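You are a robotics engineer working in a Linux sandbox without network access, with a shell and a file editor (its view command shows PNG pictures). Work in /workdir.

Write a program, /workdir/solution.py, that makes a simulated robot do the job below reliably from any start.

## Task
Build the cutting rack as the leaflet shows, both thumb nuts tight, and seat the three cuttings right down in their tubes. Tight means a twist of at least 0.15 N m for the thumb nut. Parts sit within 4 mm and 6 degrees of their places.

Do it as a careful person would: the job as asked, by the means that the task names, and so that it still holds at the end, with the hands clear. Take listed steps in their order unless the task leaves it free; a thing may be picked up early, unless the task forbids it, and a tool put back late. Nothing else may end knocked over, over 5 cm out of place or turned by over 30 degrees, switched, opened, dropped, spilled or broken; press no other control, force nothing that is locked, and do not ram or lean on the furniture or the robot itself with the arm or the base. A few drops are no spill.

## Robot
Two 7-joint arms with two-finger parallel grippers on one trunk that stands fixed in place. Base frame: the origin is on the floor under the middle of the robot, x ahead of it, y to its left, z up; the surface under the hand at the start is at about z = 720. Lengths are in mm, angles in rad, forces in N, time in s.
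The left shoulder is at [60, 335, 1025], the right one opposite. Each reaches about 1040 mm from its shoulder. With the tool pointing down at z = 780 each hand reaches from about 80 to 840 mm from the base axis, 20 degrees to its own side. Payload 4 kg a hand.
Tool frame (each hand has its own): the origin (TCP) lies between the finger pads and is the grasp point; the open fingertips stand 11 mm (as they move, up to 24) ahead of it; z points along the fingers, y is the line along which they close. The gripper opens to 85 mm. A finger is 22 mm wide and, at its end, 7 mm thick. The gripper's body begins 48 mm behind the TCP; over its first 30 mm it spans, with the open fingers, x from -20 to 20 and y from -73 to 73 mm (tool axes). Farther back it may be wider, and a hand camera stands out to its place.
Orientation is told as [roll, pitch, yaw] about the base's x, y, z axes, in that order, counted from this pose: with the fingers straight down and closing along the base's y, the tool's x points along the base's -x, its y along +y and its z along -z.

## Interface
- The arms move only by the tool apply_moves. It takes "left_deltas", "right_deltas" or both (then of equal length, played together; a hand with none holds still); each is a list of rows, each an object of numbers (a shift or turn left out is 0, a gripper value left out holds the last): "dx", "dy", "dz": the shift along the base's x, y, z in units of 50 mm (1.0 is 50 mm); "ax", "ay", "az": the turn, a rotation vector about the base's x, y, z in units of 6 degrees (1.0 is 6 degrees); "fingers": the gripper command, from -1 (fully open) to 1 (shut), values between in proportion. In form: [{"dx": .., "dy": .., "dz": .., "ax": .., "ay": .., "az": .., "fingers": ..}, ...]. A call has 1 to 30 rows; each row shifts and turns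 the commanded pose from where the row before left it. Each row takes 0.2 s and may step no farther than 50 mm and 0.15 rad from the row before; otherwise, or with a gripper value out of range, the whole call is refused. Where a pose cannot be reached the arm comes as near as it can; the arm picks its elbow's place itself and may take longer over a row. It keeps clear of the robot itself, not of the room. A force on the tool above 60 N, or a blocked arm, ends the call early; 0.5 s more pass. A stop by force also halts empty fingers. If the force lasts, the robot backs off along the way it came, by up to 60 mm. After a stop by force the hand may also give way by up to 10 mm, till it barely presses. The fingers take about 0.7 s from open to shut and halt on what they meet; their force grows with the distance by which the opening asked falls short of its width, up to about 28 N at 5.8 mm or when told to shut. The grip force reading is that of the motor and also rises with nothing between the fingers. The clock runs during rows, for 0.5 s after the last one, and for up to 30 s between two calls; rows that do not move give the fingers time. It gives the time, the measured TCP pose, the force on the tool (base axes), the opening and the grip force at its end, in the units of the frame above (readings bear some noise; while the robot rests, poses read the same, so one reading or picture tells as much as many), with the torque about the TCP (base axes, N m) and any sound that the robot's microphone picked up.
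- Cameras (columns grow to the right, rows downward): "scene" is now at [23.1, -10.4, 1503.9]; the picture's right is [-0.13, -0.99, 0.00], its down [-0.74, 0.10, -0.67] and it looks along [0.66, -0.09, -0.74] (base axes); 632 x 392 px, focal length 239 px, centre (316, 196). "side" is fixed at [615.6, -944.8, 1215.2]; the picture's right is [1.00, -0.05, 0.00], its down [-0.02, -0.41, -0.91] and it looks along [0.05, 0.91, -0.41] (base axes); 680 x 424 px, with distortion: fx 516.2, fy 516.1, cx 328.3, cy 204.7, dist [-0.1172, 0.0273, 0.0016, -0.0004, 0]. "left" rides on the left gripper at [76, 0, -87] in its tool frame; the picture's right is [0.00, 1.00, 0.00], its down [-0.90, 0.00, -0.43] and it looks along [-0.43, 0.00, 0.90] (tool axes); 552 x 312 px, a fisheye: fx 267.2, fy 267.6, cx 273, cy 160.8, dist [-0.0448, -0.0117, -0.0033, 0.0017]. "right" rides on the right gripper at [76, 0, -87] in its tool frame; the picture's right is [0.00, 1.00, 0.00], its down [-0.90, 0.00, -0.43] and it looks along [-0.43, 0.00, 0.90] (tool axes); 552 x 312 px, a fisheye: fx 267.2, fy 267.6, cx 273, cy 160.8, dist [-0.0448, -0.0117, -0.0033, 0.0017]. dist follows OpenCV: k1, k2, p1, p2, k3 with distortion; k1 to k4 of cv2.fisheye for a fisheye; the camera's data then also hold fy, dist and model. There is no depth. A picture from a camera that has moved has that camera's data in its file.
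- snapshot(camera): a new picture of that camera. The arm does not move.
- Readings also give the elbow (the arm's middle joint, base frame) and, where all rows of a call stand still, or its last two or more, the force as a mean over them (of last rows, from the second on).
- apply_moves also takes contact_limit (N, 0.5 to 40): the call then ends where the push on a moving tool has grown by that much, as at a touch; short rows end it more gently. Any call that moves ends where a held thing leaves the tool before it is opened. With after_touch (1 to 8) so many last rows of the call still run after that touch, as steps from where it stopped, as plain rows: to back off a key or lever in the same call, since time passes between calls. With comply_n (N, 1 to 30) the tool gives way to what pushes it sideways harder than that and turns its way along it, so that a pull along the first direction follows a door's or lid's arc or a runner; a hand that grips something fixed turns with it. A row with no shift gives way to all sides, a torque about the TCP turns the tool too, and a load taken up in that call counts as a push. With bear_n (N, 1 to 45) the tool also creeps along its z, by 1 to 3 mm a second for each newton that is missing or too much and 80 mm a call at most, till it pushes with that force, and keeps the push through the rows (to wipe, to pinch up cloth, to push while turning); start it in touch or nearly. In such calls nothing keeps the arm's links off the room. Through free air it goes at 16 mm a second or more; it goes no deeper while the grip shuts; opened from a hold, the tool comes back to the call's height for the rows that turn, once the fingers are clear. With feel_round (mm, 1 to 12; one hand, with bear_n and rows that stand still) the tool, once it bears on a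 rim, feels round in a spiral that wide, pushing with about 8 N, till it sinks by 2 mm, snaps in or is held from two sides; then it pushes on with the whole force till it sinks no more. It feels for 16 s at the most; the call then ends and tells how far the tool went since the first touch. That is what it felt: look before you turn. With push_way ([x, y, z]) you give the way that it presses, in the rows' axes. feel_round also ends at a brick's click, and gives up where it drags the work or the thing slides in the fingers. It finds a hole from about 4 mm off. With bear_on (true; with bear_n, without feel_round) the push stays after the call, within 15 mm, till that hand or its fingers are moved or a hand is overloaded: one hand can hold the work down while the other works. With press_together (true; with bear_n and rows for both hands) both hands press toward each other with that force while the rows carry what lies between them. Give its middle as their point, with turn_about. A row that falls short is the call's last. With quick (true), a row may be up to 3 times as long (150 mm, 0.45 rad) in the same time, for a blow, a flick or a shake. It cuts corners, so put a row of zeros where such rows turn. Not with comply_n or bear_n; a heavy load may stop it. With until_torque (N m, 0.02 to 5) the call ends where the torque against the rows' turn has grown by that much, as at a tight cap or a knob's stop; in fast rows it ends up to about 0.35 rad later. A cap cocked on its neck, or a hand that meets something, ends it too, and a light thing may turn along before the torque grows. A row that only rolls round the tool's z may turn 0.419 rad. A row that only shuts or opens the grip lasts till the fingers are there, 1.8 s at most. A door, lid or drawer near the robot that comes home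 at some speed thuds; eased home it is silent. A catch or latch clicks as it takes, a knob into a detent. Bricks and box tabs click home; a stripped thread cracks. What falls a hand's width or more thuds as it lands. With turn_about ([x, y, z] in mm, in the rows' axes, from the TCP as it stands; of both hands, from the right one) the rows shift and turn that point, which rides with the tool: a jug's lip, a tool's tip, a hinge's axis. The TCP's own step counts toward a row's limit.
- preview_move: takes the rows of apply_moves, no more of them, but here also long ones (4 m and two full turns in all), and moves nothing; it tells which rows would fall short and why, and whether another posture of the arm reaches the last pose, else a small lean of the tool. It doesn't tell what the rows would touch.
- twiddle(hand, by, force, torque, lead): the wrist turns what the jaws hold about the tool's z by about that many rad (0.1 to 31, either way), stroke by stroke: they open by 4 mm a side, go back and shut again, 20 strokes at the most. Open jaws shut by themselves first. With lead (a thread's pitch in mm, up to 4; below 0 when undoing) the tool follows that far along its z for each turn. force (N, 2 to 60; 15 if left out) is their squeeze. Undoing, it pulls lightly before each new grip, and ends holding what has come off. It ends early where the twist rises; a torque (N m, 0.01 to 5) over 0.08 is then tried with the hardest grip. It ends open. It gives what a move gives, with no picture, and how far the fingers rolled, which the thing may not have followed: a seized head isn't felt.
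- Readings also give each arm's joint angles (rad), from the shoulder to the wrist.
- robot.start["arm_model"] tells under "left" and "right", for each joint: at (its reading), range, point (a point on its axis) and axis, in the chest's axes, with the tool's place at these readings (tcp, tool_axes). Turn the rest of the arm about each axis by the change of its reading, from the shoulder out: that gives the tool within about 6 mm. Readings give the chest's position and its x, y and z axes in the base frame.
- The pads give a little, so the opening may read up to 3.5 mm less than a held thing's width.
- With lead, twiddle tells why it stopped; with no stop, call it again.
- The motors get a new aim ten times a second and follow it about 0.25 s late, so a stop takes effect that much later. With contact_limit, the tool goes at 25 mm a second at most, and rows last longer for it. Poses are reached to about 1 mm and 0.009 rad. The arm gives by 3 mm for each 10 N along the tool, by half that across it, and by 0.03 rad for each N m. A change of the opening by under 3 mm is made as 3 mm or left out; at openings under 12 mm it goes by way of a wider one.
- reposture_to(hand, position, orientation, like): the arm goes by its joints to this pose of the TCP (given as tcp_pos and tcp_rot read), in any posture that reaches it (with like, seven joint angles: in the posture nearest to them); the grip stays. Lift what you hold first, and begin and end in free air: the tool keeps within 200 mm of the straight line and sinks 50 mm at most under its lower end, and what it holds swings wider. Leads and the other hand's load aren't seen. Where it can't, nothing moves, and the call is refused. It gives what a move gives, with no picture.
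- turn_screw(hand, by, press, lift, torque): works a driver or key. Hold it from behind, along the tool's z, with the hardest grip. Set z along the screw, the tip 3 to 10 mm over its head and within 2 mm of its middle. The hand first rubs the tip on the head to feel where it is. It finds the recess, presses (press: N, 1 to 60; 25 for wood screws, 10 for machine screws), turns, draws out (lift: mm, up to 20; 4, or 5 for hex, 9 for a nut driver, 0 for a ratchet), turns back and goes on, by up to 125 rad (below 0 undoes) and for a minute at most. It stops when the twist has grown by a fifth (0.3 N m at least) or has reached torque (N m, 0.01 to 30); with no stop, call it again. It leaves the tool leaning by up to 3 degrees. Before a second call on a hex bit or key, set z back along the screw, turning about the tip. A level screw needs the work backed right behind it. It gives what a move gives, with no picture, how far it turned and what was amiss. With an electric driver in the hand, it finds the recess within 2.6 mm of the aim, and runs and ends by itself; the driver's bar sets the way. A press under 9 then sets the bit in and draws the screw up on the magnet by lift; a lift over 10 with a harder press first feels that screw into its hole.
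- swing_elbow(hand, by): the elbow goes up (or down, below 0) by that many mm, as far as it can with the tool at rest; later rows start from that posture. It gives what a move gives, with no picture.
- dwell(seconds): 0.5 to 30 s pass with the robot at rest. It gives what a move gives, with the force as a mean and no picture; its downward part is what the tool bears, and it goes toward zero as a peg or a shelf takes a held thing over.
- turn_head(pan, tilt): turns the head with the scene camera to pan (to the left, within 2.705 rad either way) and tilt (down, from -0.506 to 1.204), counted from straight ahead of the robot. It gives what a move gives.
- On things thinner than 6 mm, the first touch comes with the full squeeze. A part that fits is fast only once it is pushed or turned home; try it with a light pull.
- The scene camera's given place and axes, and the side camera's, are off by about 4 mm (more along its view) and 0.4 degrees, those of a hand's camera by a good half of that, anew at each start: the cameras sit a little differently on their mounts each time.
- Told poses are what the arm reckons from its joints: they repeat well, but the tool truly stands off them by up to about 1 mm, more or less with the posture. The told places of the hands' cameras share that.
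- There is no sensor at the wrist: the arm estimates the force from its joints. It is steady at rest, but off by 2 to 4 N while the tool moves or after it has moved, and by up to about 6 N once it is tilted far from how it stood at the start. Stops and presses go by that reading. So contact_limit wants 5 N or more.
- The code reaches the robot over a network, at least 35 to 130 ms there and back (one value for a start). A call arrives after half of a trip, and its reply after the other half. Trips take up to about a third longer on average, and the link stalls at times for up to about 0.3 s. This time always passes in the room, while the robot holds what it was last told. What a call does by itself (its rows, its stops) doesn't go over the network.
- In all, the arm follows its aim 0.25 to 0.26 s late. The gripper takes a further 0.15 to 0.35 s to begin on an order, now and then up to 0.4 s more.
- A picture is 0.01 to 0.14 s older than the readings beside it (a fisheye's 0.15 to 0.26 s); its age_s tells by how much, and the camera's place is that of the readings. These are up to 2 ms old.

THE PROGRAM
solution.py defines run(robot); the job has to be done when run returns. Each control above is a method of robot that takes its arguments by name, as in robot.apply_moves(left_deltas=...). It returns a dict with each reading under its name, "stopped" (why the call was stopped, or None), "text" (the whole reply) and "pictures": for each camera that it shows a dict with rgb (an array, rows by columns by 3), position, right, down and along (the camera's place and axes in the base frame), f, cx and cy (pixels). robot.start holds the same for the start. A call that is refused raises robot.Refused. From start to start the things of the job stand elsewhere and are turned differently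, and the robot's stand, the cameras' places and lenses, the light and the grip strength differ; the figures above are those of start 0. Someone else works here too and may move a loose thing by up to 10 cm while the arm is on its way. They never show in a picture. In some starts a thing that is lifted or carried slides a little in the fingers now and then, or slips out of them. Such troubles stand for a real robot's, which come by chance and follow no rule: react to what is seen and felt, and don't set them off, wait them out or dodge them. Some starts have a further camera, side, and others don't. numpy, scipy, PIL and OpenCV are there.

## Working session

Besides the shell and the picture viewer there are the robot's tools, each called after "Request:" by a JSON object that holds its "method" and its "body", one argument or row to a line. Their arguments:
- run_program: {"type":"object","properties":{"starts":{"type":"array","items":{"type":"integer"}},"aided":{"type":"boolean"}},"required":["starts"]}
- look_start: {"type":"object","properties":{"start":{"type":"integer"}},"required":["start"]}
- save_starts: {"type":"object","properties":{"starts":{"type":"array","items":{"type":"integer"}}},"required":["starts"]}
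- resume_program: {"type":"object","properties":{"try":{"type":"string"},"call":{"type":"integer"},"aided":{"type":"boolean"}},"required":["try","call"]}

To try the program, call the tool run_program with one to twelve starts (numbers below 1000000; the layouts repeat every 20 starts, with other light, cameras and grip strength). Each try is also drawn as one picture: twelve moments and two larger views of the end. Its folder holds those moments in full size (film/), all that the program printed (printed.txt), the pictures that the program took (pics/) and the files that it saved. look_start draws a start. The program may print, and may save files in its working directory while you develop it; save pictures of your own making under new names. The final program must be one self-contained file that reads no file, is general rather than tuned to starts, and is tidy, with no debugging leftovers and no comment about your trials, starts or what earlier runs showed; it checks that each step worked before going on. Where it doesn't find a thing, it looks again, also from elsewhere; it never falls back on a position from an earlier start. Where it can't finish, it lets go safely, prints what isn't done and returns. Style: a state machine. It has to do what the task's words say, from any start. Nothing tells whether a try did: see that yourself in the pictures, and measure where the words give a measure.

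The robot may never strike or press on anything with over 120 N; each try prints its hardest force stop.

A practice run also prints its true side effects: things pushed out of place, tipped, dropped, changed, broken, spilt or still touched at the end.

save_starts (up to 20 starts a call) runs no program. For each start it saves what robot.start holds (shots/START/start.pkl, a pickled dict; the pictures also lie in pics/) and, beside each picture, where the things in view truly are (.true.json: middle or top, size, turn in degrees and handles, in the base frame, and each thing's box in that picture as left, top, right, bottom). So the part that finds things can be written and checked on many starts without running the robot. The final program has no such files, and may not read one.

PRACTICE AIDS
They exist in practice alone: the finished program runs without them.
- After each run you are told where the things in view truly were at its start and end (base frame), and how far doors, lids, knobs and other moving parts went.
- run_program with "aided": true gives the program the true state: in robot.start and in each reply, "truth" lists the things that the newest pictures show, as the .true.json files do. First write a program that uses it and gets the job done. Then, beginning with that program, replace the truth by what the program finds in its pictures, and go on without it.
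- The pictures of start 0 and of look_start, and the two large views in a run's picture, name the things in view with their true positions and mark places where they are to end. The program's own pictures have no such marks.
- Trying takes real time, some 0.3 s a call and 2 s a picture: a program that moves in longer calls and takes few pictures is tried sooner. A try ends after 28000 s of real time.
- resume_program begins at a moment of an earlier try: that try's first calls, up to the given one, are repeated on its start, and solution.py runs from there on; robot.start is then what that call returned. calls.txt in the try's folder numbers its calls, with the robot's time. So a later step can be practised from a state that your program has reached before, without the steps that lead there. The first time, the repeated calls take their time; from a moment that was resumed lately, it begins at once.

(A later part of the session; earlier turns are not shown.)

```bash
cd /workdir && ls && ls src && wc -l src/* && cat mk.sh && cat ed.py && cat src/a_geometry.py src/b_kit.py
```

```text
anom.py
bundle.py
cam.py
colset.py
dv.py
dw.py
ed.py
explib.py
hook_drop.py
hook_x.py
ins.sh
lg.sh
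mk.sh
nutset.py
old
pics
rect.py
runs
shots
solution.py
src
st.sh
start0
t1.py
t10.py
t11.py
t12.py
t13.py
t14.py
t15.py
t2.py
t3.py
t4.py
t5.py
t6.py
t7.py
t8.py
t9.py
tw.sh
v
vl.py
a_geometry.py
b_kit.py
c_vision.py
d_hands.py
e_planning.py
f_scene.py
g_job.py
z_dev.py
  222 src/a_geometry.py
  251 src/b_kit.py
  340 src/c_vision.py
  163 src/d_hands.py
  133 src/e_planning.py
  105 src/f_scene.py
  491 src/g_job.py
  105 src/z_dev.py
 1810 total
#!/bin/bash
# mk.sh [dev [hook]] : builds solution.py
cd /workdir
if [ "$1" = dev ]; then cat src/[a-y]*.py src/z_dev.py $2 > solution.py; else cat src/[a-y]*.py > solution.py; fi
python3 -c "import ast;ast.parse(open('solution.py').read())" && wc -l solution.py
def sub(p,a,b,n=1):
    s=open(p).read(); assert s.count(a)>=1,(p,a); assert n==0 or s.count(a)==n,(p,a,s.count(a)); open(p,'w').write(s.replace(a,b))
def between(p,a,b,new):
    s=open(p).read(); i=s.index(a); j=s.index(b,i) if b else len(s); open(p,'w').write(s[:i]+new+s[j:])
A,K,V,H,P,S,J,D=['/workdir/src/'+n+'.py' for n in 'a_geometry b_kit c_vision d_hands e_planning f_scene g_job z_dev'.split()]
"""Builds the cutting rack: uprights, rail, thumb nuts, tubes, cuttings.

Every thing is found by fitting the edges of a solid model of it to the hand
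cameras' pictures. A state machine takes each part through find, pick, align,
insert, fasten and verify, and goes back to finding it when a check fails.
Lengths are in mm, angles in rad, forces in N; poses are 4 x 4 matrices.
"""
import re
from collections import Counter, namedtuple
from functools import lru_cache
from itertools import product

import cv2
import numpy as np
from scipy import ndimage
from scipy.spatial import ConvexHull
from scipy.spatial.transform import Rotation

X, Y, Z = np.eye(3)


# ------------------------------------------------------------------ geometry

def shift(x=0.0, y=0.0, z=0.0):
    pose = np.eye(4)
    pose[:3, 3] = x, y, z
    return pose


def turn(rotvec, about=(0.0, 0.0, 0.0)):
    pose = np.eye(4)
    pose[:3, :3] = Rotation.from_rotvec(np.array(rotvec, float)).as_matrix()
    pose[:3, 3] = about - pose[:3, :3] @ about
    return pose


def placed(pose, position):
    """The same orientation at another position."""
    moved = pose.copy()
    moved[:3, 3] = position
    return moved


def inverse(pose):
    back = np.eye(4)
    back[:3, :3] = pose[:3, :3].T
    back[:3, 3] = -pose[:3, 3] @ pose[:3, :3]
    return back


def apply(pose, points):
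    return np.asarray(points, float) @ pose[:3, :3].T + pose[:3, 3]


def apply_each(poses, points):
    return points @ np.swapaxes(poses[..., :3, :3], -1, -2) + poses[..., None, :3, 3]


def norm(vectors):
    return np.linalg.norm(vectors, axis=-1)


def unit(vectors):
    return vectors / np.maximum(norm(vectors), 1e-9)[..., None]


def rotation_between(start, end):
    return Rotation.from_matrix(end[:3, :3] @ start[:3, :3].T).as_rotvec()


def swing(start, end):
    """The shortest rotation vector that takes one direction to another."""
    axis = np.cross(start, end)
    return unit(axis) * np.arctan2(norm(axis), start @ end)


def tilt_of(pose):
    return float(np.arccos(np.clip(pose[2, 2], -1, 1)))


def heading(pose):
    return float(np.arctan2(pose[1, 0], pose[0, 0]))


def nearest_angle(angle, reference):
    """The angle, give or take full turns, that lies nearest to the reference."""
    return reference + (angle - reference + np.pi) % (2 * np.pi) - np.pi


def lattice(spans, steps):
    """The points of a regular grid about the origin."""
    axes = [np.arange(-(span // step), span // step + 1) * step for span, step in zip(spans, steps)]
    return np.stack(np.meshgrid(*axes), -1).reshape(-1, len(axes))


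def spread_out(points, count):
    """So many of the points, each as far as can be from those before it."""
    chosen = points[:1]
    while len(chosen) < count:
        chosen = np.r_[chosen, [points[norm(points[:, None] - chosen).min(1).argmax()]]]
    return chosen


def circle(radius, x=0.0, y=0.0, z=0.0, sides=24):
    angle = (np.arange(sides) + 0.5) * 2 * np.pi / sides
    return np.c_[x + radius * np.cos(angle), y + radius * np.sin(angle), np.full(sides, z)]


def rectangle(half_x, half_y, x=0.0, y=0.0, z=0.0):
    return np.array([[1, 1, 0], [-1, 1, 0], [-1, -1, 0], [1, -1, 0]]) * [half_x, half_y, 0] + [x, y, z]


def box(half_x, half_y, low, high, x=0.0, y=0.0):
    return np.r_[rectangle(half_x, half_y, x, y, low), rectangle(half_x, half_y, x, y, high)]


def lathe(*profile, sides=24):
    """The corners of a turned body, from (radius, height) pairs."""
    return np.concatenate([circle(radius, z=z, sides=sides) for radius, z in profile])


class Solid:
    """The convex hull of some corners, with its face planes and its edges."""

    def __init__(self, corners):
        self.corners = corners = np.asarray(corners, float)
        hull = ConvexHull(corners)
        planes = hull.equations
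        self.planes = planes[np.unique(np.round(planes, 4) + 0.0, axis=0, return_index=True)[1]]
        self.centre = corners.mean(0)
        self.radius = norm(corners - self.centre).max()
        self.edges = [(*corners[np.delete(triangle, k)], planes[i, :3], planes[j, :3])
                      for i, triangle in enumerate(hull.simplices)
                      for k, j in enumerate(hull.neighbors[i])
                      if i < j and planes[i, :3] @ planes[j, :3] < 0.9999]

    def distance(self, points):
        """A lower bound of the points' distance; negative inside."""
        return (points @ self.planes[:, :3].T + self.planes[:, 3]).max(-1)

    def hides(self, eye, points, margin):
        """Which sight lines pass through the solid grown by the margin."""
        height = self.planes[:, :3] @ eye + self.planes[:, 3] - margin
        rate = (points - eye) @ self.planes[:, :3].T
        crossing = -height / np.where(np.abs(rate) < 1e-9, 1e-9, rate)
        enter = np.where(rate < -1e-9, crossing, 0.0).max(1)
        leave = np.where(rate < -1e-9, 1.0, crossing).min(1)
        return enter < np.minimum(leave, 1.0)


class Model:
    """A thing's shape: solids whose edges show, rims of holes, and vague bulk.

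    A rim is a polygon that runs anticlockwise when seen from outside. Bulk
    hides what is behind it and is in the way, but has no edges to go by.
    """

    def __init__(self, solids=(), rims=(), bulk=(), spacing=2.0):
        self.shape = list(solids), list(rims), list(bulk)
        shown = [Solid(corners) for corners in solids]
        self.solids = shown + [Solid(corners) for corners in bulk]
        self.corners = np.concatenate([solid.corners for solid in self.solids])
        self.low, self.high = self.corners.min(0), self.corners.max(0)
        self.centre = (self.low + self.high) / 2
        self.radius = norm(self.corners - self.centre).max()
        rows = [np.zeros((0, 13))]
        for solid in shown:
            samples = self.sample(solid.edges, spacing)
            for other in shown:
                if other is not solid:
                    samples = samples[other.distance(samples[:, :3]) > 0.05]
            rows.append(samples)
        for rim in rims:
            outward = unit(np.cross(rim[1] - rim[0], rim[2] - rim[1]))
            sides = zip(rim, np.roll(rim, -1, 0))
            rows.append(self.sample([(a, b, outward, outward) for a, b in sides], spacing))
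        rows = np.concatenate(rows)
        self.points, self.tangents, self.faces_a, self.faces_b = np.split(rows[:, :12], 4, 1)
        self.lengths = rows[:, 12]
        bend = (self.faces_a * self.faces_b).sum(1)
        self.crease = (bend < 0.75) | (bend > 0.9999)

    @staticmethod
    def sample(edges, spacing):
        rows = []
        for a, b, face_a, face_b in edges:
            count = max(1, round(norm(b - a) / spacing))
            share = (np.arange(count)[:, None] + 0.5) / count
            common = np.r_[unit(b - a), face_a, face_b, norm(b - a) / count]
            rows.append(np.c_[a + share * (b - a), np.tile(common, (count, 1))])
        return np.concatenate(rows)

    @classmethod
    def joined(cls, members):
        """One rigid model from (model, pose) pairs."""
        return cls(*([apply(pose, corners) for model, pose in members for corners in model.shape[k]]
                     for k in range(3)))

    def cloud(self, pose):
        """Points that outline the model's volume at a pose."""
        return apply(pose, np.r_[self.corners, self.points[::3]])

    def distance(self, points):
        return np.min([solid.distance(points) for solid in self.solids], 0)

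    def hides(self, eye, points, margin):
        hidden = np.zeros(len(points), bool)
        sight = points - eye
        for solid in self.solids:
            share = np.clip(sight @ (solid.centre - eye) / (sight * sight).sum(1), 0, 1)
            close = norm(eye + share[:, None] * sight - solid.centre) < solid.radius + 2 * abs(margin)
            if close.any():
                hidden[close] |= solid.hides(eye, points[close], margin)
        return hidden

    def edges_seen_from(self, eye):
        """The edge samples that the eye sees as outline or crease."""
        sight = eye - self.points
        front_a = (sight * self.faces_a).sum(1) > 0
        front_b = (sight * self.faces_b).sum(1) > 0
        index = np.flatnonzero((front_a != front_b) | (front_a & self.crease))
        return index[~self.hides(eye, self.points[index], -0.1)]


# --------------------------------------------------------------- the gripper

FULL_OPENING = 85.0
PLAYS = (28, 20, 14, 9)  # how much wider than a part the fingers open, as room allows
DOWN = np.diag([-1.0, 1.0, -1.0, 1.0])  # the tool pointing down, closing along y


def fingertip(opening):
    """How far the fingertips stand ahead of the TCP."""
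    return float(np.interp(opening, [14, 24, 42, 55, 70, 85], [24.3, 23.9, 22, 19.6, 16, 11]))


def pad_outline(opening, y):
    edge = [(11, -37.4), (11, -3.2), (8.1, 0), (-8.1, 0), (-11, -3.2), (-11, -37.4)]
    return np.array([(x, y, fingertip(opening) + z) for x, z in edge])


def pad_marks(opening):
    """The outlines of the pads and of their pale side strips."""
    rims = []
    for side in (-1, 1):
        strip = [(1.7, -37.4), (6.6, -37.4), (6.6, -3.2), (1.7, -3.2)]
        rims.append(pad_outline(opening, side * opening / 2)[::side])
        rims.append(np.array([(11, side * (opening / 2 + y), fingertip(opening) + z) for y, z in strip])[::side])
    return Model(rims=rims, bulk=[box(10, 10, -70, -60)], spacing=1.5)


def finger_solids(opening):
    inner, tip = opening / 2, fingertip(opening)
    solids = []
    for side in (-1, 1):
        solids.append(np.r_[pad_outline(opening, side * inner), pad_outline(opening, side * (inner + 7))])
        solids.append(box(8, 3, tip - 40, tip - 11, y=side * (inner + 10)))
        solids.append(np.r_[box(15, 11, tip - 50, tip - 38, y=side * (inner + 13)),
                            rectangle(20, 29, y=side * 44, z=-62)])
    return solids


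@lru_cache(None)
def finger_shade(opening):
    """What the fingers cover in their own camera's picture, with a margin."""
    pads = [box(12, 4.6, fingertip(opening) - 38, fingertip(opening) + 0.8, y=side * (opening / 2 + 3.5))
            for side in (-1, 1)]
    return Model(bulk=finger_solids(opening) + pads)


HAND_BODY = Model([box(20, 73, -78, -48), lathe((43, -78), (47, -310), sides=16), box(28, 50, -115, -78, x=68)],
                  spacing=8)


@lru_cache(None)
def hand_cloud(opening):
    """Points that outline the hand and wrist, in the tool frame."""
    fingers = Model(finger_solids(opening), spacing=5)
    return np.r_[fingers.corners, fingers.points, HAND_BODY.points]


# ------------------------------------------------------------------- the kit

TABLE_HEIGHT = 720.0
BOARD_THICKNESS = 12.0
BASE_THICKNESS = 20.0
MORTISES = (-90.0, 90.0)
POCKETS = (46.0, 0.0, -46.0)  # from left to right
THREAD_PITCH = 1.0
NUT_TRAVEL = 6.0  # from resting on the stud to touching the rail
NUT_TORQUE = 0.24
LEAST_NUT_TORQUE = 0.18  # enough where the fingers slip before they reach the full torque

# Means and deviations of log(red / green), log(blue / green) and log(green), relative to the lit board.
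COLOURS = {
    "board": ((-0.02, 0.01, -0.55), (0.06, 0.06, 0.5)),
    "bleached board": ((-0.22, 0.14, -0.18), (0.13, 0.09, 0.15)),
    "table": ((0.18, -0.09, -0.95), (0.07, 0.07, 0.33)),
    "dark wood": ((0.38, 0.12, -1.8), (0.14, 0.16, 0.65)),
    "oak": ((0.6, -0.43, -2.2), (0.14, 0.17, 0.6)),
    "lit oak": ((0.32, -0.3, -0.75), (0.08, 0.13, 0.25)),
    "brass": ((0.18, -0.85, -1.2), (0.16, 0.26, 0.75)),
    "glint": ((-0.38, 0.6, 0.05), (0.15, 0.25, 0.27)),
    "glass": ((-0.36, 0.13, -1.15), (0.14, 0.16, 0.38)),
    "lit glass": ((-0.58, 0.36, -0.68), (0.1, 0.12, 0.25)),
    "green leaf": ((-0.72, -1.0, -1.3), (0.13, 0.32, 0.75)),
    "green collar": ((-1.33, -1.2, -1.95), (0.24, 0.28, 0.5)),
    "pink leaf": ((0.53, 0.59, -1.85), (0.19, 0.16, 0.75)),
    "pink collar": ((1.28, 1.14, -2.65), (0.2, 0.2, 0.5)),
    "yellow leaf": ((-0.18, -1.3, -1.3), (0.14, 0.45, 0.75)),
    "yellow collar": ((0.12, -1.92, -1.4), (0.11, 0.4, 0.55)),
}

# The same two ratios for the cuttings as the leaflet prints them, relative to its paper.
INKS = {"green": (-0.8, -1.6), "pink": (1.6, 0.55), "yellow": (0.55, -2.05)}

Grasp = namedtuple("Grasp", "pose width cost")


def grasps(point, closing, width, leans, depths, best_lean=0.0, cost=0.0, way=-Z):
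    """Tool poses in a part's frame that close on a point of it.

    A lean turns the tool from the given way about the closing direction; a
    depth is how far the fingertips pass the point, the first being the best.
    """
    found = []
    for lean in leans:
        forward = apply(turn(closing * lean), way)
        for side in (1, -1):
            for rank, depth in enumerate(depths):
                pose = shift(*(point + (depth - fingertip(width)) * forward))
                pose[:3, :3] = np.c_[np.cross(side * closing, forward), side * closing, forward]
                found.append(Grasp(pose, width, cost + 0.3 * rank + 0.5 * (abs(lean) - best_lean) ** 2))
    return found


class Kind:
    """One sort of part.

    turns: how many turns about its z leave it the same.
    holder, stand: what it is supplied in, and the height of its origin there.
    rests, props: the orientations in which it lies firm, and others in which it may land.
    holds, rescues: the grasps with which it is fitted, and others that only serve to move it.
    entry: how far above its seat it first meets the rack.
    aside: how far it has to be held off its seat to let the camera see the rack.
    push: the force with which it is pressed home.
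    snag: stopped higher than this above its seat, it is felt into place.
    tolerance: how far from its seat it may seem to be: sideways, upward and in angle.
    leeway: the most that a first fit may doubt a guessed pose, where a picture tells little.
    gains: the weights of brightness and of colour in finding its edges.
    least_support: the share of its edges that has to be found to count as seen.
    """

    def __init__(self, name, model, colours, turns, stand, holder=None, rests=(), props=(), holds=(), rescues=(),
                 entry=0.0, aside=0.0, push=15.0, snag=2.0, tolerance=(6, 3, 0.1), leeway=np.inf,
                 gains=(1, 1), least_support=0.4):
        self.name, self.model, self.colours, self.turns = name, model, colours, turns
        self.stand, self.holder, self.entry, self.aside = stand, holder, entry, aside
        self.push, self.snag, self.tolerance, self.leeway = push, snag, tolerance, leeway
        self.gains, self.least_support = gains, least_support
        self.round = turns > 2
        self.rests, self.props = ([shift(z=-apply(turn(tilt), model.corners)[:, 2].min()) @ turn(tilt) for tilt in tilts]
                                  for tilts in (rests, props))
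        self.holds, self.rescues = (list(filter(self.leaves_room, options)) for options in (holds, rescues))
        trials = np.random.default_rng(0).uniform(model.low, model.high, (4000, 3))
        depths = -model.distance(trials)
        self.inside = spread_out(trials[depths > 1.5], 40)
        self.skin = spread_out(np.r_[model.corners, trials[abs(depths) < 0.5]], 160)
        half = (model.high - model.low) / 2
        self.swings = [1, 1, 0.1 if self.round else 1] / np.sqrt(half @ half - half ** 2)  # rad per mm at its ends

    def leaves_room(self, grasp):
        """Whether the open hand keeps off the part itself."""
        hand = hand_cloud(round(min(grasp.width + PLAYS[-1], FULL_OPENING)))
        return (self.model.distance(apply(grasp.pose, HAND_BODY.points)).min() > 4
                and self.model.distance(apply(grasp.pose, hand)).min() > -1)


FAN = np.arange(-1.6, 1.61, 0.1)  # leans from one side over the top to the other
SIDEWAYS = np.r_[-2.2:-0.9:0.2, 1.0:2.3:0.2]

BASE = Kind(
    "base",
    Model([box(40, 112, -BASE_THICKNESS, 0)],
          [rectangle(17.25, 7.5, y=y) for y in MORTISES] + [circle(12.9, y=y) for y in POCKETS],
          [cleat for x in (-1, 1) for y in (-1, 1)
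           for cleat in (box(4, 14, -20, -12.5, 44.5 * x, 106.5 * y), box(14, 4, -20, -12.5, 34.5 * x, 116.5 * y))]),
    ["dark wood"], turns=2, stand=BASE_THICKNESS,
    holder=Model(bulk=[box(160, 390, -BOARD_THICKNESS, 0, x=10)]))

UPRIGHT = Kind(
    "upright",
    Model([box(17, 7, -14, 0), np.r_[box(32.3, 7, 0, 10.3), rectangle(21.2, 7, z=58)],
           lathe((2.85, 58), (2.85, 77), sides=16)]),
    ["oak", "lit oak"], turns=2, stand=14.0,
    holder=Model(bulk=[box(23.5, 13.5, 0, 12)]),
    rests=[np.pi / 2 * X], props=[0 * Z, 0.8 * X, 1.8 * Y],
    holds=(grasps(39 * Z, Y, 14, FAN, [12.5], best_lean=0.5)
           + grasps(16 * Z, X, 64, FAN, [8, 5], best_lean=0.8, cost=1)),
    rescues=(grasps(-13 * Z, X, 34, SIDEWAYS, [5, 3], best_lean=1.6)
             + grasps(52 * Z, X, 50, SIDEWAYS, [5, 3], best_lean=1.6)
             + grasps(71 * Z, X, 5.7, np.r_[FAN[::2], SIDEWAYS], [5, 3], best_lean=1.6, cost=1)
             + [grasp for x in (-15, 15) for way in (Y, -Y)
                for grasp in grasps(22 * Z + x * X, Z, 72, [-0.3, 0, 0.3], [5, 3], cost=0.5, way=way)]),
    entry=14.0)

RAIL = Kind(
    "rail",
    Model([box(21, 106.3, 0, 10)],
          [circle(radius, y=y, z=z)[::way] for z, way in ((10, 1), (0, -1))
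           for radius, places in ((13, POCKETS), (3.75, MORTISES)) for y in places]),
    ["dark wood"], turns=2, stand=12.0,
    holder=Model(bulk=[box(23, 5, 0, 12, y=y) for y in (-68, 68)]),
    rests=[0 * Z], props=[0.37 * X, 0.7 * Y, np.pi / 2 * Y],
    holds=([Grasp(turn(cant * Y, 5 * Z) @ grasp.pose, 42.5, grasp.cost + 100 * cant ** 4)
            for cant in (-0.3, -0.22, -0.11, 0, 0.11, 0.22, 0.3) for y in (-23, 0, 23)
            for grasp in grasps(5 * Z + y * Y, X, 42.5, FAN[10:-10], [9, 7, 5, 3.5], cost=abs(y) / 200)]
           + [grasp for way in (X, -X) for y in (-23, 23)
              for grasp in grasps(5 * Z + y * Y - 21 * way, Z, 10, FAN[10:-10:2], [22, 16], cost=2, way=way)]),
    rescues=[grasp for y in (-90, -60, 60, 90)
             for grasp in grasps(5 * Z + y * Y, X, 42.5, FAN[8:-8:2], [7, 3.5], cost=abs(y) / 100)],
    entry=19.0, aside=75.0, snag=np.inf)

NUT = Kind(
    "thumb nut",
    Model([lathe((6.8, 0), (6.8, 5), sides=16), lathe((11, 5), (12.2, 5.25), (12.2, 13.5), (11.3, 15))],
          [circle(3.3, z=15, sides=12), circle(3.3, sides=12)[::-1]]),
    ["brass", "glint"], turns=24, stand=0.0,
    rests=[0 * Z, np.pi / 2 * Y], props=[0.8 * Y, np.pi * Y],
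    holds=grasps(10 * Z, Y, 24, np.r_[-3.1:-0.15:0.1, -0.15:0.16:0.05, 0.2:3.15:0.1], [6.5, 4]),
    rescues=grasps(6 * Z, Y, 24, np.r_[-3.1:-1.9:0.1, 2:3.15:0.1], [5, 3.5], best_lean=2.4),
    entry=3.0, aside=35.0, snag=-np.inf, tolerance=(7, 10, np.pi), leeway=(9, 9, 0.8, 0.015, 0.015, 0.015))

TUBE = Kind(
    "tube",
    Model([lathe((10.5, 0), (12, 1.5), (12, 92))], [circle(10.2, z=92)]),
    ["glass", "lit glass"], turns=24, stand=0.0,
    holder=Model(bulk=[box(18.5, 18.5, 0, 22)]),
    rests=[np.pi / 2 * Y], props=[0 * Z, 0.35 * Y, 0.9 * Y],
    holds=grasps(87 * Z, Y, 24, FAN, [8, 5, 3], best_lean=0.3),
    rescues=[grasp for z in (20, 45, 70) for grasp in grasps(z * Z, Y, 24, SIDEWAYS, [6, 3], best_lean=1.6)],
    entry=73.0, push=18.0, snag=30.0, leeway=(9, 9, 9, 0.012, 0.012, 0.05), gains=(0.5, 2), least_support=0.25)
MOUTH = circle(11.1, z=92, sides=48)  # the pale ring at a tube's open end
END_FOR_END = turn(np.pi * X, 46 * Z)


def cutting(colour):
    return Kind(
        colour + " cutting",
        Model([lathe((12.65, 0), (12.65, 13)), lathe((10, 0), (5.6, -19), sides=16), lathe((1.9, -19), (1.9, -44), sides=12)],
              bulk=[lathe((3, 13.5), (17, 27), (17, 40), (8, 47), sides=8)]),
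        [colour + " leaf", colour + " collar"], turns=24, stand=47.0,
        holder=Model(bulk=[box(16, 16, 0, 47)]),
        rests=[1.44 * Y], props=[0.9 * Y, 1.9 * Y],
        holds=grasps(13 * Z, Y, 25, [1.4, 1.45, 1.5, 1.55, 1.6], [6.5], best_lean=1.55),
        rescues=grasps(6 * Z, Y, 25, SIDEWAYS, [6, 3], best_lean=1.6),
        entry=46.0, push=9.0, snag=3.0, gains=(0.6, 1))


CUTTINGS = {colour: cutting(colour) for colour in INKS}
SUPPLY = {UPRIGHT: 2, RAIL: 1, NUT: 2, TUBE: 3, **dict.fromkeys(CUTTINGS.values(), 1)}

Step = namedtuple("Step", "name kind seat")  # the seat is a position in the base's frame


def assembly_steps(colours):
    """The leaflet's steps, given the cuttings' colours from left to right."""
    ends, places = list(zip(("right", "left"), MORTISES)), list(zip(("left", "middle", "right"), POCKETS))
    return ([Step(f"{end} upright", UPRIGHT, (0, y, 0)) for end, y in ends]
            + [Step("rail", RAIL, (0, 0, 58))]
            + [Step(f"{end} thumb nut", NUT, (0, y, 68)) for end, y in ends]
            + [Step(f"{place} tube", TUBE, (0, y, -5)) for place, y in places]
            + [Step(f"{colour} cutting", CUTTINGS[colour], (0, y, 87)) for colour, y in zip(colours, POCKETS)])
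```

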